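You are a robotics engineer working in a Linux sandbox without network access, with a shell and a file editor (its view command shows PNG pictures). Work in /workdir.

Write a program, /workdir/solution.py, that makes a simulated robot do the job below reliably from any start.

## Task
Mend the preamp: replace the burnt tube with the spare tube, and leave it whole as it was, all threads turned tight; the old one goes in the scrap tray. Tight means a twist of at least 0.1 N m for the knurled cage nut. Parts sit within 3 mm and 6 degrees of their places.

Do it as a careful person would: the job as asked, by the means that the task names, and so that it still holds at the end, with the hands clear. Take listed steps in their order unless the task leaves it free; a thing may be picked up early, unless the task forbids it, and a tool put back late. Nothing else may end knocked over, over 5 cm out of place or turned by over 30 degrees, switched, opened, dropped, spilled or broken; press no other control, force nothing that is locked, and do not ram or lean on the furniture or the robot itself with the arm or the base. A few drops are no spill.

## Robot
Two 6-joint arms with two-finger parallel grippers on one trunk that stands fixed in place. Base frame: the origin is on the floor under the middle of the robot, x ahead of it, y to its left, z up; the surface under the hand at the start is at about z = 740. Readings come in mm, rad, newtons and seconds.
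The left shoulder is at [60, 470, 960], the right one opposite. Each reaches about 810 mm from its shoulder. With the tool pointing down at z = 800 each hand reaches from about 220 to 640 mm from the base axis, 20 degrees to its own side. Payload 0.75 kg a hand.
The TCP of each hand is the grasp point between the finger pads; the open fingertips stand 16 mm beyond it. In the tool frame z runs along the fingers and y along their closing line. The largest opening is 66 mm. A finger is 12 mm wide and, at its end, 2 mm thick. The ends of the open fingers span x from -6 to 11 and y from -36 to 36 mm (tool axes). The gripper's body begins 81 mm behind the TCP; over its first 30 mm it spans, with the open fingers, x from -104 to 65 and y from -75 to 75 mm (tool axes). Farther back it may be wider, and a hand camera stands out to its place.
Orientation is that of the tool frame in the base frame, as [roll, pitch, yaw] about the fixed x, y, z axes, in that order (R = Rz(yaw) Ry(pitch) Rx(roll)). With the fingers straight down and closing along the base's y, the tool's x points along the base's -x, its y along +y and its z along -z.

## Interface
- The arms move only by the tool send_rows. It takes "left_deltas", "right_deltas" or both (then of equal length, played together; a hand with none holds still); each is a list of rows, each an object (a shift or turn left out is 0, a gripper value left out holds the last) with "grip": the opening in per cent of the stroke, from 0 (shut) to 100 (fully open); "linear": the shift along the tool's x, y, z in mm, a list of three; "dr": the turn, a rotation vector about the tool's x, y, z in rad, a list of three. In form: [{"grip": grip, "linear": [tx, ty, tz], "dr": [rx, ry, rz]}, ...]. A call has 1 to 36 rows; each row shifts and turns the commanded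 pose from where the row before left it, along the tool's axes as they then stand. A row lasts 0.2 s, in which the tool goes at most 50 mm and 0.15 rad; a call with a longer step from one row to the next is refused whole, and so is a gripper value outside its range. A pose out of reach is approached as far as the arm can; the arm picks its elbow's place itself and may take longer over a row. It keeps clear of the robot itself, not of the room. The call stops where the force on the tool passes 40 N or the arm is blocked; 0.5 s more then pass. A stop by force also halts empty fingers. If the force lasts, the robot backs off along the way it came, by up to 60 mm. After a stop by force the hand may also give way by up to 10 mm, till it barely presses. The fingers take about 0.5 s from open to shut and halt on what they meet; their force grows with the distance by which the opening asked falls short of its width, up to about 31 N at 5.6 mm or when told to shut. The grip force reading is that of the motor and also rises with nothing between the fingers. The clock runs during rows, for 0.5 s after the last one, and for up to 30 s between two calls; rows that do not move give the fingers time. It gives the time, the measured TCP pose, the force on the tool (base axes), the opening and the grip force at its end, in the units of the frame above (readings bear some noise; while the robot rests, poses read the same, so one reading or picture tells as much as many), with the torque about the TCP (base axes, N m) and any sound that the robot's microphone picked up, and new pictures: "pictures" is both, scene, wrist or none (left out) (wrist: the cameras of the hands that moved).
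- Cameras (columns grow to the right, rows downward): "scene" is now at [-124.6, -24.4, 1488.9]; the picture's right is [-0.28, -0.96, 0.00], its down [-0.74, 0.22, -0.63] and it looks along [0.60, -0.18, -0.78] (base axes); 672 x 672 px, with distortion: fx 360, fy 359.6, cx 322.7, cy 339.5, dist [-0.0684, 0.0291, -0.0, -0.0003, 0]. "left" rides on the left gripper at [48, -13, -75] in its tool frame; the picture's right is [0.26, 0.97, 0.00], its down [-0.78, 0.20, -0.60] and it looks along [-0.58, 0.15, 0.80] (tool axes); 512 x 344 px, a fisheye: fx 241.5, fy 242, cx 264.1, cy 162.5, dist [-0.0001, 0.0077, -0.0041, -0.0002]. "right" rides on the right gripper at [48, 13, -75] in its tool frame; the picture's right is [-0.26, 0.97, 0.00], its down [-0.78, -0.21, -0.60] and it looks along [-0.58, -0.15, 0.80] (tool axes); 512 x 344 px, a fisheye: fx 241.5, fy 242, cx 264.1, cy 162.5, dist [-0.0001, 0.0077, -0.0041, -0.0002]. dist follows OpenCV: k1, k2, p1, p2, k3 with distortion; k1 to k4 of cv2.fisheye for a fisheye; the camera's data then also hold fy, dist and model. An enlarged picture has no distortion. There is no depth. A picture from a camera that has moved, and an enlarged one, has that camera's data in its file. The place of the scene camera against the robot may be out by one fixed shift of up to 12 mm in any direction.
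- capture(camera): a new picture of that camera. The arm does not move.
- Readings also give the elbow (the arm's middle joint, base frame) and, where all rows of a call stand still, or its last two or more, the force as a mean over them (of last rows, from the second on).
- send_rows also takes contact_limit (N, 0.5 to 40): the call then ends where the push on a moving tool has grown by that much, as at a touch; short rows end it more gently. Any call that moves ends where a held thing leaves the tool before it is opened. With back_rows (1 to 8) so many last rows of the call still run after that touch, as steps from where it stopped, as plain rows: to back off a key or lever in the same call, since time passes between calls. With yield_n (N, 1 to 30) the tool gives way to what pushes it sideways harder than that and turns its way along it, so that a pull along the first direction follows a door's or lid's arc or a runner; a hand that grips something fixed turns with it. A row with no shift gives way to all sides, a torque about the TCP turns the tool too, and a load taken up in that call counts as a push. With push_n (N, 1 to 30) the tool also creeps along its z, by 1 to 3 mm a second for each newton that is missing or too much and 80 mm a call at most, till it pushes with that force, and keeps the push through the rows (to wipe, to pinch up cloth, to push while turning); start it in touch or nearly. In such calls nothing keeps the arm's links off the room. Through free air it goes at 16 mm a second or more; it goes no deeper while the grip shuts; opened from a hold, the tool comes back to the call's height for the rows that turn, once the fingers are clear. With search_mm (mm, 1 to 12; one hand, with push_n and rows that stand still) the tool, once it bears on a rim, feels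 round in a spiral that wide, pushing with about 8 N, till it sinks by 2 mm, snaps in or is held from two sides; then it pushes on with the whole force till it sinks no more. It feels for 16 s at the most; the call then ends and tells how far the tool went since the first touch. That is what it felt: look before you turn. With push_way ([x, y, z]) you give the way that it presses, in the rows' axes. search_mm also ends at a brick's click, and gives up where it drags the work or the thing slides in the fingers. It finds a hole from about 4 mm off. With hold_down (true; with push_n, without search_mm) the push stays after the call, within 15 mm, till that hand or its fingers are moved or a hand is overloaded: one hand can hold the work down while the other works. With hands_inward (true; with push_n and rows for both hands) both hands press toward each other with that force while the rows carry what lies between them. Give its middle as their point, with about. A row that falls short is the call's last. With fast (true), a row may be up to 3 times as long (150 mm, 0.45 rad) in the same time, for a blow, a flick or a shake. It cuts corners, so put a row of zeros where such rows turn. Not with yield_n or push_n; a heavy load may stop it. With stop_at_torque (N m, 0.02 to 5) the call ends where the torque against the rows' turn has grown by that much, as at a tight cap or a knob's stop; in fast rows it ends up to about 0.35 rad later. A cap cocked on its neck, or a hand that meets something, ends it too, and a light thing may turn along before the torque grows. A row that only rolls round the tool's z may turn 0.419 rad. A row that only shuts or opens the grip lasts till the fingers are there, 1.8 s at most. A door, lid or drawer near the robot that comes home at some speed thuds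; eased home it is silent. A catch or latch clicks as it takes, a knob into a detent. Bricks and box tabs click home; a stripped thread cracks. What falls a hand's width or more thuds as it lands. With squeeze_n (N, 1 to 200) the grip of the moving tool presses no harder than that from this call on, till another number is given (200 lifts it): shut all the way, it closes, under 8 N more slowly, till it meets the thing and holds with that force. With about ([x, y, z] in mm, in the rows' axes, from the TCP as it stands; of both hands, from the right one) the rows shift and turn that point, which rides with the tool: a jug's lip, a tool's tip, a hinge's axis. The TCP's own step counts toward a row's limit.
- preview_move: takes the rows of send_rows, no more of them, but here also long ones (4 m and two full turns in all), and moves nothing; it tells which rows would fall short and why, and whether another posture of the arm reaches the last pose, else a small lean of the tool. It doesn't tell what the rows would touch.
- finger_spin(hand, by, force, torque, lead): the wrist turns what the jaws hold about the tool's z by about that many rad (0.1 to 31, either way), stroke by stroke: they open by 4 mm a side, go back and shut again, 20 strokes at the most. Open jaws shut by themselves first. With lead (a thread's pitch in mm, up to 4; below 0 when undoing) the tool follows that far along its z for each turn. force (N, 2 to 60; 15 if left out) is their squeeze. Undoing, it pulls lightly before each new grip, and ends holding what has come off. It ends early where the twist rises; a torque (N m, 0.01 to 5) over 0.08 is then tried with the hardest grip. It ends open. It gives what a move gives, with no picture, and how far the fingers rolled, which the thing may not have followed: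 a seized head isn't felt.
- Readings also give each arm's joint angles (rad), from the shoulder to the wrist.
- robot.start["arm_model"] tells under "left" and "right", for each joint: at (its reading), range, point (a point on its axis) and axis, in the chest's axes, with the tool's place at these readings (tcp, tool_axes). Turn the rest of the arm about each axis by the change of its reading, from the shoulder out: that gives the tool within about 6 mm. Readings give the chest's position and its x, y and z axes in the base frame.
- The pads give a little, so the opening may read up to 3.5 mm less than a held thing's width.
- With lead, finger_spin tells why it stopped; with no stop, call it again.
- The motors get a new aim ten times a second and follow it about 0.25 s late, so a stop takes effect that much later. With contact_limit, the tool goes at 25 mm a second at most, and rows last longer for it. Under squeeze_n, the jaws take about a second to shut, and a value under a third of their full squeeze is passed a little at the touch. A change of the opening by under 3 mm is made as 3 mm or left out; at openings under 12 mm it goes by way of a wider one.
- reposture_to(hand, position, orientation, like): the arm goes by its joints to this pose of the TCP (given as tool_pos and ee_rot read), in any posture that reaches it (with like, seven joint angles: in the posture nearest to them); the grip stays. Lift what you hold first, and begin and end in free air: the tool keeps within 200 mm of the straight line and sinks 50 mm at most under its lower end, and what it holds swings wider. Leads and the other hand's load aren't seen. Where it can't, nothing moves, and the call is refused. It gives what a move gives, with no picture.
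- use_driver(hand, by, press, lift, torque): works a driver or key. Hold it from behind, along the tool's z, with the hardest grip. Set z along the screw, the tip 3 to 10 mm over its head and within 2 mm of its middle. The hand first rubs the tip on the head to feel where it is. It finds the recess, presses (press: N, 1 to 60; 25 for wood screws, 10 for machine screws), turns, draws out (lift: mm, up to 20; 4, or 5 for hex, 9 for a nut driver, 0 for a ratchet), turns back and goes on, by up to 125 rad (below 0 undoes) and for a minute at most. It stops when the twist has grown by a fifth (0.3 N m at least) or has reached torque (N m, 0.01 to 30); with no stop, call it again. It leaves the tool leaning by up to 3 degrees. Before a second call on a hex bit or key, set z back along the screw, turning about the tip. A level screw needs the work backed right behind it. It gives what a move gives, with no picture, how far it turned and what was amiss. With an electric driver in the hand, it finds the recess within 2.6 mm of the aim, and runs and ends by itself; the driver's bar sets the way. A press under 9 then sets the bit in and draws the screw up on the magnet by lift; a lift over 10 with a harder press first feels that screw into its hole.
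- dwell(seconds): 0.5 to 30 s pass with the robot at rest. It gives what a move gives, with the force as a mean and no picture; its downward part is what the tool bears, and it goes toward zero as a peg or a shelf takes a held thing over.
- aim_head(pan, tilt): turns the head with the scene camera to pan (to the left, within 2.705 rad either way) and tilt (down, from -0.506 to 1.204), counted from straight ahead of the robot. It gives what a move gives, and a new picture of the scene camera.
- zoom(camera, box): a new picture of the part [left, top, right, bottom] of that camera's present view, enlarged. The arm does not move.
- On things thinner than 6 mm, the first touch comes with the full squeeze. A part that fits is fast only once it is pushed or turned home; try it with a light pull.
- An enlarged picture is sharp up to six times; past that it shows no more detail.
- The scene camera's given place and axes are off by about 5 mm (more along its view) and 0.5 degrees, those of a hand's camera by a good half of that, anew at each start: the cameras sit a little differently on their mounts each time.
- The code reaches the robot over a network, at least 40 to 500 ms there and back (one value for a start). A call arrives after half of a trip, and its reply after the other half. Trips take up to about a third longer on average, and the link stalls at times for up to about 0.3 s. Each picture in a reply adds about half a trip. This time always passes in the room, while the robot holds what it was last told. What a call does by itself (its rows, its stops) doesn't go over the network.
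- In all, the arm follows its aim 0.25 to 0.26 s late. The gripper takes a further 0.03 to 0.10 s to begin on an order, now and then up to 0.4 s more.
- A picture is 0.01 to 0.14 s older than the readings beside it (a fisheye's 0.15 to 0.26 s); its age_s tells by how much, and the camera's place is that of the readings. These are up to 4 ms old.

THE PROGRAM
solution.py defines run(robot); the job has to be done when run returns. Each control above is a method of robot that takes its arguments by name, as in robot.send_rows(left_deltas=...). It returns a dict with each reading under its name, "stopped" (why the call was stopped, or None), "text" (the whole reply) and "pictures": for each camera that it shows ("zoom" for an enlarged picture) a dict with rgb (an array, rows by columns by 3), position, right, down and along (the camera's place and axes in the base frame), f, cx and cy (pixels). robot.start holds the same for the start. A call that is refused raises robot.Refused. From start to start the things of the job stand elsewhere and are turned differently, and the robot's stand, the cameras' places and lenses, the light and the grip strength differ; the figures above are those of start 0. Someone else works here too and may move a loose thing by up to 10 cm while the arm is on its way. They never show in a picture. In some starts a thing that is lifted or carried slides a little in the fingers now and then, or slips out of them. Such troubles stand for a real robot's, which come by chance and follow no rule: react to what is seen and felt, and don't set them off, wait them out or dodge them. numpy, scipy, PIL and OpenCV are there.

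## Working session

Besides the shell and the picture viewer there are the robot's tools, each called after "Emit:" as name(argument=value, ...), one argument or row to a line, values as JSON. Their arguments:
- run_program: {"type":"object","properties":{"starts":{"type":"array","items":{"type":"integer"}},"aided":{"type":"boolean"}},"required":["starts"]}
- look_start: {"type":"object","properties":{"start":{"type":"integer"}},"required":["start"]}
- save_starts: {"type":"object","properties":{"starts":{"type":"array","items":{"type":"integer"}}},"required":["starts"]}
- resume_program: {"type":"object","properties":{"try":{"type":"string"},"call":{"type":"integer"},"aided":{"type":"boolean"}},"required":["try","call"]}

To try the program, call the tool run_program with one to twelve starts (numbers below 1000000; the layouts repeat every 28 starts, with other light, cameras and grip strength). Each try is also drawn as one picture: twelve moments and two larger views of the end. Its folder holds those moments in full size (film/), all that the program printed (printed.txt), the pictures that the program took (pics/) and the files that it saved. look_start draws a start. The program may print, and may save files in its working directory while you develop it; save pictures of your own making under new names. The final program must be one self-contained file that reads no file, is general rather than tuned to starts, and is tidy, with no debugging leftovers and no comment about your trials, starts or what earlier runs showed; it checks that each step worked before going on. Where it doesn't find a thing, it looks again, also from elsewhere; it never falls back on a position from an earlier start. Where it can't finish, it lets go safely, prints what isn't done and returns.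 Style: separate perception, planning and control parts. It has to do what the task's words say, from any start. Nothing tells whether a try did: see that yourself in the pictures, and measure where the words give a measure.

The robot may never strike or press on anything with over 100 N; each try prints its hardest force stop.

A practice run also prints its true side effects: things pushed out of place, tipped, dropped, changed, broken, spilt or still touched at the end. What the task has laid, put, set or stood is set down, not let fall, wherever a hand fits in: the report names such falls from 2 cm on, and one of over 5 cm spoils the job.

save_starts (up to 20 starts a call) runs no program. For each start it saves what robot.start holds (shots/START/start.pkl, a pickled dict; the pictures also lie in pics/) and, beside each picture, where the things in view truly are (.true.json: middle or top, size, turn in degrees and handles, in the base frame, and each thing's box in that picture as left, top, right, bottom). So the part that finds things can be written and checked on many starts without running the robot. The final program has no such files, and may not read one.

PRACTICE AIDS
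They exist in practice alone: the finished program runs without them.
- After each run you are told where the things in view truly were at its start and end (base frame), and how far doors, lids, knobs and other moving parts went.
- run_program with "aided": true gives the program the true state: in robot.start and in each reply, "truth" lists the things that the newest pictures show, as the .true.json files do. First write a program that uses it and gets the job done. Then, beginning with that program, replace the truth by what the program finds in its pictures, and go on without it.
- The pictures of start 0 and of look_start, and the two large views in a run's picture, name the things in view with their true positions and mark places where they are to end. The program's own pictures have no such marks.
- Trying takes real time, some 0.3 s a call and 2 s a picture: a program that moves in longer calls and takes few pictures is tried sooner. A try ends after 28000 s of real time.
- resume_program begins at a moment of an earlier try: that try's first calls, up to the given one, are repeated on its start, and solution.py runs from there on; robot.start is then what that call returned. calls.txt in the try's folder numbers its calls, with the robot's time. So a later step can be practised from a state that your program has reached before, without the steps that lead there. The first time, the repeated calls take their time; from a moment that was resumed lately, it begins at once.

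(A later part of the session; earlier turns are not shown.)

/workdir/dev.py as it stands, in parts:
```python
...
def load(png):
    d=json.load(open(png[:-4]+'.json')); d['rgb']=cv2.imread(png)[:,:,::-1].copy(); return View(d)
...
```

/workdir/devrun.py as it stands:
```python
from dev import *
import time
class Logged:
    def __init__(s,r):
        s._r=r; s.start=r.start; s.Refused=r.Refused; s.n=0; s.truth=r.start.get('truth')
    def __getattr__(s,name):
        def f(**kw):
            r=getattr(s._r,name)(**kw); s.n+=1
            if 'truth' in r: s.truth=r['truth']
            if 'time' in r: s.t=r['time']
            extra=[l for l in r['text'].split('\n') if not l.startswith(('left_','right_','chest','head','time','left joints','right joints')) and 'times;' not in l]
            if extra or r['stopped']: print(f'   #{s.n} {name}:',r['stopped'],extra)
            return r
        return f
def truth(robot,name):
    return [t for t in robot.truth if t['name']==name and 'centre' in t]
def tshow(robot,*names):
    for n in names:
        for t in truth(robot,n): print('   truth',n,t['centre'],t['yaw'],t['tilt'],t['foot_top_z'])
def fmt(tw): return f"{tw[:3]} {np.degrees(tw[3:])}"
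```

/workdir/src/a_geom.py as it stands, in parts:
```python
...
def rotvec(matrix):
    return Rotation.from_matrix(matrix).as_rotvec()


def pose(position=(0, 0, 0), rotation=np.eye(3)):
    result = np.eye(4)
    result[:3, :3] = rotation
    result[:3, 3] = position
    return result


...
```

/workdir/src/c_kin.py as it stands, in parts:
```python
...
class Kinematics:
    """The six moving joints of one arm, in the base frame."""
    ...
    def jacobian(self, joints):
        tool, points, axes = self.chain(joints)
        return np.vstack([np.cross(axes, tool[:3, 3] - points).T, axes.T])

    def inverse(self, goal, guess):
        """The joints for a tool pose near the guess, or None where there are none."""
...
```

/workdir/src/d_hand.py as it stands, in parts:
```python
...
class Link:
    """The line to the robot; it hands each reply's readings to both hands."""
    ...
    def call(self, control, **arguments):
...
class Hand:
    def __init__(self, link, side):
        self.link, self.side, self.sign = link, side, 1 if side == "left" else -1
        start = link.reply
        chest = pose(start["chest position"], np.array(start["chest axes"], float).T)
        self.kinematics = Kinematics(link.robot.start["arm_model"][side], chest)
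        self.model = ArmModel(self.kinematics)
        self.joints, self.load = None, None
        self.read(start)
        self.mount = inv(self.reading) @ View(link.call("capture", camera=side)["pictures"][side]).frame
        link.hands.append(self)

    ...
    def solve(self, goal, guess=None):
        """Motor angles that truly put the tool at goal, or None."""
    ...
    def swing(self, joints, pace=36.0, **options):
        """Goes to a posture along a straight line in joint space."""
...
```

```bash
cd /workdir && cat runs/010_start2/printed.txt | cut -c1-400
```

```text
   #1 capture: None ['taken']
   #2 capture: None ['taken']
{'stopped': None, 'text': 'every row is in reach', 'every row is in reach': '', 'pictures': {}}
{'stopped': None, 'text': 'left hand would fall short: row 1 (row 1: joint 5 at its end (1 is at the shoulder); short by 439.0 mm and 0.0 rad; no clear posture reaches the last pose from here)', 'left hand would fall short': 'row 1 (row 1: joint 5 at its end (1 is at the shoulder); short by 439.0 mm and 0.0 rad; no clear posture reaches the last pose from here)', 'pictures': {}}
left (407, 148, 940) [ 0.75  0.44  1.36 -0.    1.35 -0.3 ]
-6       t=6.3 cmd [-14.4 -48.   48.  -14.4 -14.4 -14.4] lag [ -4.6 -43.2   1.7  -0.9  -6.1  -1.6] [13.3, -12.8, -0.1] [0.17, 0.34, 0.07]
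-3       t=7.3 cmd [-21.6 -72.   72.  -21.6 -21.6 -21.6] lag [ -2.1 -37.3  -4.5  -4.    0.3  -3.2] [13.0, -13.3, -0.1] [0.12, 0.3, 0.09]
-1       t=8.3 cmd [-24. -80.  80. -24. -24. -24.] lag [  0.3 -39.1  -4.3  -5.7  -0.1  -1.2] [14.2, -11.9, 1.1] [0.15, 0.34, 0.04]
6        t=9.3 cmd [ -9.6 -32.   32.   -9.6  -9.6  -9.6] lag [  0.3   1.8 -19.7   5.7   5.7   1.9] [-11.5, 11.6, -3.2] [-0.13, -0.34, -0.06]
3        t=10.3 cmd [-2.4 -8.   8.  -2.4 -2.4 -2.4] lag [  0.8  -5.6 -11.2   4.    2.1   4.9] [-12.3, 11.1, -2.1] [-0.11, -0.26, -0.04]
1        t=11.3 cmd [0. 0. 0. 0. 0. 0.] lag [  2.9  -1.6 -15.6   2.6   3.6   2.5] [-8.5, 8.9, -0.4] [0.04, -0.09, -0.04]
-6       t=12.2 cmd [-14.4 -48.  -48.  -14.4 -14.4 -14.4] lag [ -3.5 -43.7 -12.8  -0.5  -6.1  -8.4] [1.5, -1.8, -6.5] [0.08, 0.27, 0.07]
-3       t=13.3 cmd [-21.6 -72.  -72.  -21.6 -21.6 -21.6] lag [ -2.9 -46.   -5.2  -0.8  -6.4  -3.4] [1.0, -1.2, -7.3] [-0.17, -0.14, 0.08]
-1       t=14.3 cmd [-24. -80. -80. -24. -24. -24.] lag [ -3.5 -43.8  -8.3   1.5  -7.4  -5.8] [3.5, -4.2, -3.8] [0.17, 0.28, 0.03]
6        t=15.3 cmd [ -9.6 -32.  -32.   -9.6  -9.6  -9.6] lag [ 3.4 -5.5 10.   3.9 -6.2  4.9] [1.3, 0.0, 4.0] [-0.14, -0.33, -0.08]
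3        t=16.3 cmd [-2.4 -8.  -8.  -2.4 -2.4 -2.4] lag [ 2.2 -4.3  3.9  6.4 -2.4  7.2] [1.8, -1.7, 4.7] [0.04, -0.08, -0.04]
1        t=17.3 cmd [0. 0. 0. 0. 0. 0.] lag [ 3.2 -4.1 -1.6  3.   1.   0.8] [-2.4, 3.0, 1.6] [-0.11, -0.32, -0.04]
left (430, 60, 970) [ 0.84  0.79  0.64 -0.    1.71 -0.21]
-6       t=20.6 cmd [-14.4 -48.   48.  -14.4 -14.4 -14.4] lag [ -0.3 -50.1  15.3  -4.9  -4.1   1.4] [16.1, -17.8, 4.0] [-0.09, 0.05, 0.04]
-3       t=21.5 cmd [-21.6 -72.   72.  -21.6 -21.6 -21.6] lag [ -1.  -58.1  15.2  -4.3  -8.8  -0.7] [20.1, -22.9, 3.9] [-0.12, 0.05, 0.02]
-1       t=22.6 cmd [-24. -80.  80. -24. -24. -24.] lag [ -2.2 -46.3  -6.9   1.5   0.7  -1.1] [21.3, -23.0, 4.5] [0.3, 0.17, 0.02]
6        t=23.6 cmd [ -9.6 -32.   32.   -9.6  -9.6  -9.6] lag [ -0.5   0.2 -31.5   7.    8.4  -0.6] [-11.2, 13.3, -3.4] [0.18, 0.02, 0.0]
3        t=24.6 cmd [-2.4 -8.   8.  -2.4 -2.4 -2.4] lag [  3.6  -1.2 -22.4   0.8   9.    2.7] [-19.2, 21.3, -7.8] [-0.19, -0.34, -0.02]
1        t=25.7 cmd [ 0.  0.  0. -0.  0.  0.] lag [  2.6   1.9 -26.9   2.6  10.6   3.4] [-18.8, 20.5, -6.7] [-0.06, -0.2, -0.03]
-6       t=26.8 cmd [-14.4 -48.  -48.  -14.4 -14.4 -14.4] lag [ -2.  -40.6 -27.8  -2.9   3.   -2.3] [6.5, -7.6, -3.8] [0.04, 0.12, 0.05]
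-3       t=27.7 cmd [-21.6 -72.  -72.  -21.6 -21.6 -21.6] lag [ -1.9 -38.7 -28.   -3.    5.3  -0.7] [10.7, -12.3, 1.1] [0.16, 0.29, 0.01]
-1       t=28.7 cmd [-24. -80. -80. -24. -24. -24.] lag [ -0.7 -45.   -0.8  -3.1 -11.3   0.8] [5.5, -6.8, -0.4] [0.18, 0.32, -0.03]
6        t=29.7 cmd [ -9.6 -32.  -32.   -9.6  -9.6  -9.6] lag [-0.4 -4.3  3.8  5.7  0.5 -0.7] [1.6, -1.4, 4.5] [-0.2, -0.29, -0.02]
3        t=30.7 cmd [-2.4 -8.  -8.  -2.4 -2.4 -2.4] lag [ -0.1 -16.2  18.9   4.1 -10.   -0.6] [-8.0, 9.4, -2.4] [-0.18, -0.33, -0.02]
1        t=31.8 cmd [ 0.  0.  0. -0.  0.  0.] lag [  1.1 -10.1   1.    1.8  -1.6   1.5] [5.5, -5.3, 6.0] [0.32, 0.15, 0.0]
left (330, 330, 840) [ 0.48  0.11  2.25 -0.    0.79 -0.57]
-6       t=36.6 cmd [-14.4 -48.   48.  -14.4 -14.4 -14.4] lag [ -3.9 -33.5   5.6  -1.2  -7.5  -7.1] [10.0, -6.1, -4.2] [0.1, 0.32, 0.1]
-3       t=37.5 cmd [-21.6 -72.   72.  -21.6 -21.6 -21.6] lag [  0.  -30.5   7.1  -6.1  -9.8   2.9] [10.6, -6.2, -5.0] [0.05, 0.32, 0.15]
-1       t=38.5 cmd [-24. -80.  80. -24. -24. -24.] lag [ -1.1 -30.3   6.    2.   -7.3  -6.3] [11.2, -4.3, -4.3] [0.11, 0.36, 0.04]
6        t=39.5 cmd [ -9.6 -32.   32.   -9.6  -9.6  -9.6] lag [  2.    0.4 -11.6   3.7   2.8  -0.5] [-8.7, 5.7, 0.0] [-0.08, -0.31, -0.12]
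3        t=40.5 cmd [-2.4 -8.   8.  -2.4 -2.4 -2.4] lag [  3.1   1.8 -10.4   3.2   0.8  -0.4] [-8.6, 5.5, 0.1] [-0.07, -0.39, -0.11]
1        t=41.5 cmd [0. 0. 0. 0. 0. 0.] lag [  0.4  -0.6 -13.9   6.2   3.2  -3.6] [-9.1, 5.1, 2.5] [0.11, 0.11, -0.12]
-6       t=42.5 cmd [-14.4 -48.  -48.  -14.4 -14.4 -14.4] lag [ -5.3 -31.4 -11.4   1.7  -4.1  -5.1] [-0.8, -0.7, -8.0] [0.01, 0.18, 0.01]
-3       t=43.5 cmd [-21.6 -72.  -72.  -21.6 -21.6 -21.6] lag [ -3.6 -32.2 -12.7   2.1   1.2  -4.9] [-1.4, -0.3, -7.6] [0.08, 0.14, 0.02]
-1       t=44.5 cmd [-24. -80. -80. -24. -24. -24.] lag [ -1.5 -33.8  -9.8  -1.4  -1.1   0.7] [0.1, 0.1, -7.6] [-0.01, 0.13, 0.02]
6        t=45.5 cmd [ -9.6 -32.  -32.   -9.6  -9.6  -9.6] lag [ 4.8 -1.6  3.2 -0.3  6.1  6.9] [2.3, 0.3, 5.0] [0.08, -0.06, -0.07]
3        t=46.5 cmd [-2.4 -8.  -8.  -2.4 -2.4 -2.4] lag [7.2 0.5 0.4 1.4 2.6 6.7] [1.2, -0.2, 4.4] [0.1, -0.03, -0.07]
1        t=47.5 cmd [0. 0. 0. 0. 0. 0.] lag [ 1.7 -2.1  3.2  1.   1.7  3.6] [1.8, -0.7, 5.3] [-0.03, -0.02, -0.02]
left (300, 150, 1040) [ 0.93  0.14  1.46 -0.    1.54 -0.12]
-6       t=51.4 cmd [-14.4 -48.   48.  -14.4 -14.4 -14.4] lag [ -1.3 -35.7   0.4  -4.1  -2.4  -5.7] [9.2, -13.0, 4.6] [0.23, 0.34, 0.08]
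-3       t=52.4 cmd [-21.6 -72.   72.  -21.6 -21.6 -21.6] lag [ -1.9 -36.3   0.1   0.9  -4.9  -6.1] [9.7, -12.3, 4.9] [0.19, 0.33, 0.01]
-1       t=53.4 cmd [-24. -80.  80. -24. -24. -24.] lag [ -3.2 -38.7   5.7  -1.2  -6.7  -8. ] [9.5, -13.8, 4.1] [0.02, 0.12, 0.06]
6        t=54.4 cmd [ -9.6 -32.   32.   -9.6  -9.6  -9.6] lag [  1.3  -2.7 -14.8   1.8   4.4   4.1] [-8.1, 11.7, -7.1] [-0.17, -0.29, -0.07]
3        t=55.4 cmd [-2.4 -8.   8.  -2.4 -2.4 -2.4] lag [  1.4  -0.5 -17.2   5.9   6.1   4.3] [-8.1, 11.5, -7.4] [-0.21, -0.28, -0.01]
1        t=56.4 cmd [ 0.  0.  0.  0.  0. -0.] lag [ -1.3   1.9 -19.8   8.7   7.3  -0.3] [-9.0, 12.3, -5.5] [-0.09, -0.24, -0.05]
-6       t=57.3 cmd [-14.4 -48.  -48.  -14.4 -14.4 -14.4] lag [ -3.1 -35.7 -15.3  -2.5  -5.2  -1.9] [1.1, -1.4, -5.8] [0.23, 0.28, 0.04]
-3       t=58.3 cmd [-21.6 -72.  -72.  -21.6 -21.6 -21.6] lag [ -5.6 -35.2 -15.8  -0.8  -2.8  -4. ] [-0.6, -0.3, -5.9] [0.19, 0.3, 0.03]
-1       t=59.3 cmd [-24. -80. -80. -24. -24. -24.] lag [ -1.1 -35.4 -14.1  -2.9  -2.7  -3. ] [1.0, -2.9, -4.6] [0.29, 0.19, 0.06]
6        t=60.3 cmd [ -9.6 -32.  -32.   -9.6  -9.6  -9.6] lag [ 2.8 -0.3 -1.3  2.4  4.3  2.8] [1.5, -0.5, 4.9] [-0.18, -0.19, -0.02]
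3        t=61.3 cmd [-2.4 -8.  -8.  -2.4 -2.4 -2.4] lag [ 4.5  0.3 -1.9 -0.6  6.6  6.1] [0.3, -0.2, 3.7] [-0.21, -0.32, -0.02]
1        t=62.2 cmd [ 0.  0.  0.  0.  0. -0.] lag [ 3.9 -2.3 -2.1  1.5  7.4  8.8] [1.4, -0.4, 4.9] [-0.25, -0.25, -0.03]
right (407, -100, 970) [ 0.82  0.55  1.07 -0.    1.52 -0.23]
-6       t=68.6 cmd [-14.4 -48.   48.  -14.4 -14.4 -14.4] lag [ -4.6 -48.8   4.8  -2.7  -7.6  -7.6] [16.0, 17.6, 2.4] [-0.16, 0.31, -0.05]
-3       t=69.6 cmd [-21.6 -72.   72.  -21.6 -21.6 -21.6] lag [ -3.9 -48.9   6.7  -2.8  -8.3  -5.7] [15.5, 17.2, 2.8] [0.0, 0.16, -0.05]
-1       t=70.5 cmd [-24. -80.  80. -24. -24. -24.] lag [ -4.7 -41.4  -6.4  -3.6   1.6  -6.6] [16.1, 17.2, 3.2] [-0.2, 0.35, -0.05]
6        t=71.6 cmd [ -9.6 -32.   32.   -9.6  -9.6  -9.6] lag [ -0.   -1.3 -22.7   4.2   6.3  -0.9] [-13.8, -14.4, -4.8] [0.05, -0.19, 0.01]
3        t=72.7 cmd [-2.4 -8.   8.  -2.4 -2.4 -2.4] lag [  1.7  -6.1 -14.2   2.4   1.    0.8] [-9.5, -10.3, -2.6] [0.04, -0.17, 0.02]
1        t=73.7 cmd [0. 0. 0. 0. 0. 0.] lag [  3.7   2.  -22.5   2.9   4.4   1.6] [-9.7, -10.8, -1.2] [-0.37, 0.21, 0.05]
-6       t=74.7 cmd [-14.4 -48.  -48.  -14.4 -14.4 -14.4] lag [ -2.7 -46.1 -14.   -2.8  -7.2  -2. ] [1.4, 2.2, -5.6] [-0.25, 0.3, -0.02]
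-3       t=75.7 cmd [-21.6 -72.  -72.  -21.6 -21.6 -21.6] lag [ -4.5 -44.8 -13.7   0.9  -6.1  -2. ] [0.4, 1.7, -5.3] [-0.07, 0.15, -0.02]
-1       t=76.7 cmd [-24. -80. -80. -24. -24. -24.] lag [ -4.  -46.7 -11.3  -1.1  -3.9  -1.5] [0.9, 0.6, -6.2] [-0.02, 0.13, -0.01]
6        t=77.7 cmd [ -9.6 -32.  -32.   -9.6  -9.6  -9.6] lag [ 3.2 -6.   5.7 -0.8  1.8  3.8] [0.8, 0.0, 4.3] [0.19, -0.33, 0.01]
3        t=78.6 cmd [-2.4 -8.  -8.  -2.4 -2.4 -2.4] lag [ 0.8 -5.1  3.2  2.6 -0.9  1.1] [2.0, 2.3, 6.3] [-0.26, 0.16, 0.03]
1        t=79.6 cmd [0. 0. 0. 0. 0. 0.] lag [ 2.7 -1.4 -9.   1.7  3.4  1.7] [4.3, 3.3, 6.1] [-0.33, 0.19, 0.01]
right (450, -200, 840) [ 0.61  0.56  1.5  -0.    1.08 -0.44]
-6       t=83.0 cmd [-14.4 -48.   48.  -14.4 -14.4 -14.4] lag [ -3.9 -44.2   2.1  -4.7  -5.7  -0.6] [14.3, 9.9, -3.2] [-0.14, 0.41, -0.04]
-3       t=84.1 cmd [-21.6 -72.   72.  -21.6 -21.6 -21.6] lag [ -4.1 -44.6   5.7  -3.  -11.5   0.1] [14.4, 10.4, -4.0] [-0.16, 0.35, -0.06]
-1       t=85.1 cmd [-24. -80.  80. -24. -24. -24.] lag [ -1.4 -45.    4.7  -0.5  -7.7   1.9] [15.6, 9.3, -3.1] [-0.17, 0.4, -0.06]
6        t=86.1 cmd [ -9.6 -32.   32.   -9.6  -9.6  -9.6] lag [  1.   -3.1 -14.8   6.1   5.8  -1.7] [-13.4, -10.1, 0.4] [0.14, -0.37, 0.06]
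3        t=87.1 cmd [-2.4 -8.   8.  -2.4 -2.4 -2.4] lag [  1.4  -6.3 -12.    4.3   1.4   2.1] [-12.5, -9.9, 0.6] [0.19, -0.38, 0.1]
1        t=88.0 cmd [0. 0. 0. 0. 0. 0.] lag [  0.4  -5.1 -13.2   6.7   3.5   2.7] [-13.3, -10.4, 1.9] [0.14, -0.31, 0.08]
-6       t=89.0 cmd [-14.4 -48.  -48.  -14.4 -14.4 -14.4] lag [ -4.2 -49.9 -10.4   0.8  -5.8  -7.8] [0.4, 0.7, -6.5] [-0.14, 0.36, -0.09]
-3       t=90.0 cmd [-21.6 -72.  -72.  -21.6 -21.6 -21.6] lag [ -2.7 -49.3  -7.   -1.   -6.3   0.3] [-0.8, 0.6, -8.3] [0.03, -0.04, -0.02]
-1       t=91.0 cmd [-24. -80. -80. -24. -24. -24.] lag [ -0.1 -47.4  -9.4  -3.7  -5.2   4.7] [4.5, 3.8, -4.3] [-0.27, 0.28, -0.01]
6        t=92.0 cmd [ -9.6 -32.  -32.   -9.6  -9.6  -9.6] lag [ 5.9 -7.9  5.7 -2.9  1.9  7.1] [1.4, 0.3, 2.9] [0.16, -0.38, 0.02]
3        t=93.0 cmd [-2.4 -8.  -8.  -2.4 -2.4 -2.4] lag [ 4.  -4.5 -0.3  2.5  2.   4.5] [3.0, 0.5, 5.1] [-0.13, 0.11, 0.1]
1        t=94.0 cmd [0. 0. 0. 0. 0. 0.] lag [ 3.7 -4.  -1.1  2.5  4.2  4.5] [2.4, 0.0, 4.6] [-0.01, -0.11, 0.05]
```

```bash
cd /workdir && cat > t8.py <<'EOF'
from dev import *
import re
st=pickle.load(open('shots/2/start.pkl','rb'))
chest=pose(st["chest position"], np.array(st["chest axes"], float).T)
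out=[]
for l in open('runs/010_start2/printed.txt'):
    m=re.findall(r'\[([^\]]*)\]',l)
    if l.startswith(('left (','right (')):
        side=l.split()[0]; K=Kinematics(st['arm_model'][side],chest); q0=np.array(m[0].split(),float); blk=len(out)
    elif 'cmd' in l and len(m)==4:
        c,lag,F,T=[np.array(x.replace(',',' ').split(),float) for x in m]
        J=K.jacobian(q0+(c-lag)/1000); J[:3]/=1000
        out.append(np.r_[blk,lag,J.T@np.r_[F,T]])
out=np.array(out)
for j in range(6):
    for b in np.unique(out[:,0]):
        o=out[out[:,0]==b]; A=np.c_[o[:,7+j],np.ones(len(o))]; x=np.linalg.lstsq(A,o[:,1+j],rcond=None)[0]
        print(j,int(b),x,'res',(A@x-o[:,1+j]).std().round(1),'tau',o[:,7+j].round(1))
EOF
python3 t8.py
```

```text
0 0 [-6.95 -0.31] res 2.0 tau [ 0.2  0.5 -0.2 -0.4  0.1 -0.3  0.1  0.   0.4 -0.3  0.1 -0.2]
0 12 [-2.07  0.02] res 1.6 tau [ 0.1  0.6  0.2 -0.4 -0.   0.2  0.2  0.4  0.4 -0.1 -0.2 -0.3]
0 24 [-11.34   0.02] res 2.6 tau [ 0.2  0.1 -0.3 -0.2 -0.2  0.   0.3  0.3 -0.1 -0.3 -0.  -0. ]
0 36 [-8.7  -0.27] res 2.1 tau [ 0.2  0.   0.4 -0.2 -0.2 -0.  -0.   0.2  0.4 -0.3 -0.  -0.3]
0 48 [-9.46 -0.46] res 2.0 tau [ 0.3  0.4  0.3 -0.  -0.1 -0.1  0.2  0.5 -0.1 -0.3  0.1 -0.4]
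0 60 [-6.33 -0.88] res 2.4 tau [ 0.   0.3 -0.4 -0.3 -0.4 -0.4  0.1  0.5  0.4 -0.2 -0.5 -0.6]
1 0 [ -5.21 -20.26] res 17.2 tau [-0.2 -0.2 -0.6  1.5  1.2  0.5  3.4  3.4  2.3 -2.3 -2.3 -1. ]
1 12 [  3.57 -26.2 ] res 20.0 tau [-2.2 -2.1 -2.   1.8  3.7  3.4  2.4  0.4  1.1 -2.8  0.8 -2.9]
1 24 [ -5.73 -13.25] res 13.0 tau [ 0.1  0.2  0.1  0.9  0.8  0.7  2.8  2.8  2.7 -1.8 -1.5 -1.9]
1 36 [ -4.29 -16.65] res 16.1 tau [-0.3 -0.4 -0.2  1.4  1.5  0.8  2.9  2.8  2.6 -2.1 -1.8 -2.2]
1 48 [ -3.31 -23.88] res 20.4 tau [-0.9 -1.2 -1.1  2.   1.1  1.   3.3  3.   3.4 -2.6 -2.9 -2.7]
1 60 [ -5.41 -23.47] res 17.6 tau [-0.3  0.  -0.4  1.4  1.3  0.9  3.5  4.1  2.1 -2.  -2.6 -2.5]
2 0 [-1.62 -5.83] res 5.8 tau [-4.8 -4.9 -5.2  5.   4.9  3.4  1.6  1.7  0.3 -1.8 -2.1  0.3]
2 12 [-2.31 -8.74] res 15.2 tau [-5.2 -6.4 -6.4  4.1  6.7  6.4 -0.2 -2.2 -0.6 -2.   2.2 -2.7]
2 24 [-2.6  -3.27] res 1.6 tau [-3.7 -3.8 -3.7  4.   3.8  4.   2.2  2.5  2.1 -2.  -1.4 -1.9]
2 36 [-2.26 -7.94] res 2.5 tau [-4.5 -4.5 -4.8  4.9  4.9  4.7  1.8  2.3  1.3 -2.1 -1.6 -2.1]
2 48 [-2.17 -8.86] res 5.5 tau [-5.8 -6.  -5.9  5.7  3.7  4.   1.6  1.6  1.9 -1.8 -2.3 -2.6]
2 60 [-1.82 -4.34] res 2.9 tau [-4.9 -4.8 -5.2  5.3  4.9  5.   1.9  2.5 -0.1 -1.7 -2.1 -2. ]
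3 0 [-10.73   1.16] res 2.7 tau [ 0.2  0.4 -0.  -0.3 -0.1 -0.2  0.2  0.1  0.2 -0.3 -0.1 -0.3]
3 12 [-18.47   0.48] res 1.7 tau [ 0.1  0.3 -0.1 -0.2 -0.1 -0.1  0.1  0.2  0.3 -0.1 -0.2 -0.2]
3 24 [-8.4   0.74] res 2.4 tau [ 0.2  0.3 -0.1 -0.3 -0.3 -0.2  0.2  0.2  0.1 -0.3 -0.2 -0. ]
3 36 [-11.69   0.73] res 2.6 tau [ 0.2  0.1  0.3 -0.2 -0.2 -0.2  0.1  0.3  0.2 -0.2 -0.2 -0.2]
3 48 [-9.02  0.25] res 2.0 tau [ 0.2  0.3  0.2 -0.1 -0.1 -0.2  0.2  0.3  0.1 -0.2 -0.  -0.3]
3 60 [-12.38  -0.33] res 2.7 tau [ 0.1  0.2 -0.1 -0.2 -0.3 -0.2  0.2  0.2  0.1 -0.2 -0.3 -0.3]
4 0 [ 1.01 -1.53] res 3.7 tau [-3.3 -3.4 -3.3  2.9  3.   2.4 -0.2 -0.4 -0.7 -0.6 -0.5  0.5]
4 12 [1.   0.86] res 6.1 tau [-4.8 -6.1 -5.9  3.6  5.3  5.4 -1.8 -2.9 -1.4 -0.8  2.1 -1.2]
4 24 [ 2.39 -0.85] res 3.4 tau [-2.  -2.2 -2.   1.8  1.7  2.2  0.3  0.6  0.3 -0.5 -0.2 -0.4]
4 36 [1.69 1.25] res 4.1 tau [-2.8 -2.8 -3.2  2.5  2.5  2.8  0.1  0.5 -0.1 -0.6 -0.4 -0.6]
4 48 [ 1.07 -0.84] res 3.9 tau [-4.4 -4.5 -4.3  3.8  2.6  3.3 -0.1 -0.   0.  -0.5 -0.3 -0.7]
4 60 [ 1.81 -1.57] res 3.7 tau [-3.1 -3.2 -3.2  3.   2.8  3.   0.3  0.2 -0.7 -0.7 -0.4 -0.5]
5 0 [-64.1    0.27] res 2.5 tau [ 0.1  0.1  0.  -0.1 -0.  -0.   0.1  0.1  0.  -0.1 -0.  -0. ]
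5 12 [-34.09   0.33] res 1.4 tau [ 0.   0.   0.  -0.  -0.  -0.   0.1  0.  -0.  -0.  -0.   0. ]
5 24 [-15.48  -0.83] res 4.5 tau [ 0.1  0.1  0.  -0.1 -0.1 -0.1  0.   0.   0.  -0.1 -0.1 -0. ]
5 36 [-89.66   0.23] res 3.5 tau [ 0.1 -0.   0.1 -0.1 -0.  -0.   0.   0.   0.  -0.  -0.  -0. ]
5 48 [-101.81   -1.  ] res 1.7 tau [ 0.  0.  0. -0. -0. -0.  0.  0.  0. -0. -0. -0.]
5 60 [-35.14   1.  ] res 3.0 tau [ 0.   0.1  0.1 -0.1 -0.1 -0.1  0.1  0.  -0.  -0.  -0.1 -0. ]
```

```bash
cd /workdir && sed -i 's|        out.append(np.r_\[blk,lag,J.T@np.r_\[F,T\]\])|        t,p,a=K.chain(q0+(c-lag)/1000); w=p[4]; tau=np.r_[[a[j]@np.cross((w-p[j])/1000,F) for j in range(3)],[a[j]@T for j in range(3,6)]]; out.append(np.r_[blk,lag,tau])|' t8.py && python3 t8.py | sed -n 7,30p
```

```text
1 0 [ -7.87 -16.69] res 3.2 tau [ 3.1  3.2  2.7 -1.4 -1.9 -1.9  3.5  3.8  3.  -1.7 -1.8 -1.4]
1 12 [ -7.81 -19.08] res 7.0 tau [ 2.6  4.   3.9 -1.8 -1.6 -2.   4.3  3.3  2.4 -1.9 -1.3 -1.8]
1 24 [ -8.88 -11.32] res 2.9 tau [ 2.1  2.4  2.1 -0.8 -0.8 -1.5  2.4  2.3  2.4 -1.4 -1.2 -1.5]
1 36 [ -8.67 -13.33] res 2.2 tau [ 2.5  2.4  3.  -1.2 -0.9 -2.   2.8  2.3  2.7 -1.5 -1.4 -1.6]
1 48 [ -8.06 -19.52] res 2.9 tau [ 3.5  3.3  3.2 -1.8 -1.5 -2.4  3.4  3.   3.4 -2.  -2.5 -2. ]
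1 60 [ -8.34 -20.4 ] res 2.7 tau [ 2.7  3.2  2.8 -1.6 -1.5 -2.2  3.2  4.   2.7 -1.2 -2.2 -2. ]
2 0 [-4.   -4.93] res 5.3 tau [-1.5 -1.5 -1.8  2.1  1.8  1.   1.8  2.1  0.9 -1.2 -1.5 -0.2]
2 12 [-12.51  -5.27] res 13.9 tau [-0.4 -0.3 -0.5  0.4  1.3  1.   1.6  0.7  0.8 -1.2  0.1 -1.5]
2 24 [-4.54 -2.77] res 1.7 tau [-1.7 -1.6 -1.7  2.2  2.2  1.7  1.9  2.   1.8 -1.5 -1.2 -1.5]
2 36 [-4.68 -7.03] res 2.3 tau [-1.7 -1.8 -1.5  2.3  2.4  1.9  1.7  1.8  1.4 -1.5 -1.1 -1.5]
2 48 [-4.98 -8.14] res 6.5 tau [-1.4 -1.5 -1.6  1.9  1.1  0.7  1.7  1.6  1.9 -1.3 -1.9 -1.9]
2 60 [-3.79 -3.73] res 3.1 tau [-1.8 -1.6 -1.9  2.3  2.2  2.   1.7  2.3  0.5 -1.  -1.7 -1.5]
3 0 [-27.13   1.05] res 1.8 tau [ 0.1  0.1  0.1 -0.1 -0.1 -0.1  0.1  0.   0.1 -0.1 -0.1 -0.1]
3 12 [-34.14  -0.23] res 1.9 tau [ 0.1  0.1 -0.1 -0.1 -0.1 -0.1  0.1  0.1  0.1 -0.1 -0.1 -0.1]
3 24 [-19.54   0.75] res 2.1 tau [ 0.1  0.2  0.1 -0.1 -0.2 -0.1  0.1  0.   0.1 -0.1 -0.1 -0. ]
3 36 [-20.81   0.66] res 2.8 tau [ 0.1  0.1  0.1 -0.1 -0.1 -0.1  0.1  0.1 -0.  -0.  -0.1 -0.1]
3 48 [-22.6    0.03] res 1.4 tau [ 0.1  0.1  0.1 -0.1 -0.1 -0.1  0.   0.1  0.1 -0.1 -0.1 -0.1]
3 60 [-24.02   0.22] res 3.0 tau [ 0.1  0.1  0.1 -0.1 -0.1 -0.1  0.1  0.  -0.1 -0.1 -0.1 -0.1]
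4 0 [-5.57 -1.81] res 4.0 tau [ 0.4  0.3  0.4 -0.3 -0.3 -0.   0.3 -0.2  0.3 -0.3 -0.  -0.3]
4 12 [-2.59  0.2 ] res 7.2 tau [-0.  -0.1  0.3  0.1 -0.4 -0.2  0.1  0.3  0.4 -0.3 -0.4  0.3]
4 24 [-14.45   0.1 ] res 3.6 tau [ 0.3  0.3  0.4 -0.3 -0.4  0.1  0.2  0.2  0.1 -0.   0.  -0. ]
4 36 [-14.86   0.99] res 2.3 tau [ 0.4  0.4  0.1 -0.3 -0.3 -0.2  0.4  0.3  0.3 -0.3 -0.4 -0.4]
4 48 [-4.82 -0.53] res 4.8 tau [ 0.3  0.1  0.4 -0.2 -0.1  0.4  0.4  0.2  0.1 -0.4  0.3  0.4]
4 60 [-12.62  -1.46] res 3.3 tau [ 0.4  0.4  0.4 -0.4 -0.4 -0.3  0.4 -0.   0.4 -0.4  0.2 -0.1]
```

```bash
cd /workdir && cat > solution.py <<'EOF'
import sys; sys.path.insert(0,'/workdir')
from devrun import *
def run(robot):
    raw=robot; robot=Logged(robot); link=Link(robot)
    L,R=Hand(link,'left'),Hand(link,'right')
    R.swing(R.solve(pose((280,-330,1050),DOWN)))
    H=L; K=H.kinematics; P0=(430,100,950)
    G=pose(P0,rot(Z*-45*DEG)@DOWN)
    q0=K.inverse(G,H.joints); H.swing(q0)
    r=link.call('reposture_to',hand=H.side,position=list(P0),orientation=Rotation.from_matrix(G[:3,:3]).as_euler('xyz').tolist())
    st={'C':G.copy()}
    def go(rows,tag):
        link.call('send_rows',**{H.side+'_deltas':rows})
        for r in rows: st['C']=st['C']@pose(r.get('linear',[0,0,0]),rot(r.get('dr',[0,0,0])))
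        a=inv(G)@H.reading; c=inv(G)@st['C']; qc=K.inverse(st['C'],H.joints)
        print(f"{tag:6s} cmd",c[:3,3],'act',a[:3,3],(rotvec(a[:3,:3])*1000).round(1),'q',((H.joints-q0)*1000).round(1),'lag',((qc-H.joints)*1000).round(1),link.reply[H.side+'_wrist_force'])
    for k in range(4): go([{}],'zero')
    for k in range(16): go([{'linear':[0,0.4,0]}],'tan+')
    for k in range(20): go([{'linear':[0,-0.4,0]}],'tan-')
    for k in range(8): go([{'linear':[0,0.2,0]}]*5,'tan5')
    for k in range(20): go([{'linear':[0.6,0,0]}],'rad')
EOF
```

```text
(no output)
```

Emit:
run_program(
  starts=[2],
)

```text
start 2: the program ran to its end; ended at 65 s after 73 calls; force stops 0; side effects: none; picture: runs/011_start2/film.png
truly, at the start (base frame, mm): clamp bar middle [457.0, 60.0, 868.0], turned -90.0 degrees; tube cage middle [457.0, 60.0, 841.0], turned -90.0 degrees; left tube middle [457.0, 107.0, 830.0], turned -90.0 degrees; spare tube middle [441.0, 367.0, 754.0], turned 161.0 degrees; right tube middle [457.0, 13.0, 830.0], turned -90.0 degrees; knurled cage nut middle [457.0, 148.0, 881.0], turned -90.0 degrees; knurled cage nut middle [457.0, -28.0, 881.0], turned -90.0 degrees; burnt tube middle [457.0, 60.0, 830.0], turned -90.0 degrees; scrap tray top [490.0, -153.0, 744.0], turned -123.0 degrees; tube stand middle [424.0, 235.0, 749.0], turned -60.0 degrees; scrap tray middle [490.0, -153.0, 753.0], turned -123.0 degrees; tube preamp middle [495.0, 60.0, 811.0], turned -90.0 degrees
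truly, at the end (base frame, mm): clamp bar middle [457.0, 60.0, 868.0], turned -90.0 degrees; tube cage middle [457.0, 60.0, 841.0], turned -90.0 degrees; left tube middle [457.0, 107.0, 830.0], turned -90.0 degrees; spare tube middle [441.0, 367.0, 754.0], turned 161.0 degrees; right tube middle [457.0, 13.0, 830.0], turned -90.0 degrees; knurled cage nut middle [457.0, 148.0, 881.0], turned -90.0 degrees; knurled cage nut middle [457.0, -28.0, 881.0], turned -90.0 degrees; burnt tube middle [457.0, 60.0, 830.0], turned -90.0 degrees; scrap tray top [490.0, -153.0, 744.0], turned -123.0 degrees; tube preamp middle [495.0, 60.0, 811.0], turned -90.0 degrees; tube stand middle [424.0, 235.0, 749.0], turned -60.0 degrees; scrap tray middle [490.0, -153.0, 753.0], turned -123.0 degrees; preamp leaflet middle [736.0, 49.0, 873.0], turned -103.0 degrees
.4 0. ] act [ 5.37  5.73 16.93] [ 1.9 36.3 -0.2] q [-11.6  14.9  30.9   1.5  -9.5 -11.5] lag [ -0.7 -30.7  -3.4  -1.5  -2.2  -0.8] [12.8, -13.6, 3.0]
rad    cmd [4.2 6.4 0. ] act [ 5.56  5.95 17.07] [ 2.2 36.6 -0.7] q [-12.2  14.5  32.2   1.8 -10.  -11.7] lag [ -0.1 -32.9  -0.1  -1.8  -3.7  -0.6] [12.9, -12.2, 2.9]
rad    cmd [4.8 6.4 0. ] act [ 6.07  5.84 17.43] [ 2.3 38.2 -0.5] q [-12.   13.8  34.7   1.9 -10.2 -11.6] lag [ -0.3 -34.8   2.   -1.9  -5.4  -0.7] [13.5, -14.1, 2.8]
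rad    cmd [5.4 6.4 0. ] act [ 6.59  5.84 18.54] [ 2.3 39.8 -0.5] q [-12.   13.4  39.    1.9 -12.7 -11.6] lag [ -0.3 -37.1   2.1  -1.9  -4.8  -0.7] [13.8, -14.5, 2.4]
rad    cmd [6.  6.4 0. ] act [ 7.48  5.89 20.34] [ 2.3 43.4 -0.6] q [-12.1  13.6  44.8   1.8 -15.  -11.7] lag [ -0.2 -39.9   0.8  -1.8  -4.4  -0.7] [16.1, -15.0, 1.9]
rad    cmd [6.6 6.4 0. ] act [ 7.78  5.89 20.56] [ 2.3 44.2 -0.6] q [-12.1  13.2  46.4   1.8 -15.3 -11.7] lag [ -0.3 -42.    3.7  -1.8  -5.9  -0.7] [14.4, -15.3, 2.1]
rad    cmd [7.2 6.4 0. ] act [ 9.43  5.95 23.42] [ 2.3 49.5 -0.7] q [-12.2  12.2  57.8   1.7 -20.5 -11.7] lag [ -0.2 -43.6  -3.3  -1.8  -2.6  -0.7] [17.8, -16.1, 1.3]
rad    cmd [7.8 6.4 0. ] act [ 9.57  5.95 23.37] [ 2.3 49.7 -0.7] q [-12.2  11.7  58.5   1.7 -20.6 -11.7] lag [ -0.2 -45.7   0.4  -1.8  -4.4  -0.7] [16.0, -16.7, 1.8]
rad    cmd [8.4 6.4 0. ] act [ 9.82  5.95 23.87] [ 2.3 50.2 -0.7] q [-12.2  11.4  60.7   1.7 -21.9 -11.7] lag [ -0.2 -47.9   2.6  -1.7  -4.9  -0.7] [17.3, -17.7, 0.8]
rad    cmd [9.  6.4 0. ] act [10.97  5.83 24.66] [ 2.4 51.7 -0.6] q [-12.1   8.3  69.    1.8 -25.6 -11.7] lag [ -0.4 -47.3  -1.3  -1.8  -3.1  -0.8] [17.3, -17.8, 1.6]
rad    cmd [9.6 6.4 0. ] act [11.41  5.83 24.51] [ 2.4 51.3 -0.6] q [-12.1   6.1  72.4   1.8 -27.1 -11.7] lag [ -0.4 -47.6  -0.3  -1.8  -3.4  -0.8] [17.9, -18.3, 1.0]
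rad    cmd [10.2  6.4  0. ] act [11.48  5.89 24.32] [ 2.4 51.  -0.7] q [-12.2   5.4  73.    1.8 -27.4 -11.7] lag [ -0.3 -49.4   3.4  -1.8  -5.   -0.8] [17.3, -16.4, 0.8]
rad    cmd [10.8  6.4  0. ] act [11.96  5.83 24.12] [ 2.4 50.5 -0.6] q [-12.1   2.8  76.8   1.8 -29.1 -11.7] lag [ -0.4 -49.4   3.9  -1.8  -5.   -0.8] [17.3, -17.5, 1.5]
rad    cmd [11.4  6.4  0. ] act [13.18  6.22 24.4 ] [ 2.1 51.  -1.1] q [-12.8  -1.6  85.5   1.5 -32.8 -11.8] lag [  0.3 -47.5  -0.5  -1.5  -3.1  -0.6] [18.5, -17.3, 1.5]
rad    cmd [12.   6.4  0. ] act [14.1   6.1  23.97] [ 2.2 50.7 -1. ] q [-12.6  -5.9  91.6   1.6 -34.9 -11.8] lag [  0.1 -45.7  -2.3  -1.6  -2.8  -0.7] [17.2, -17.5, 1.1]
```

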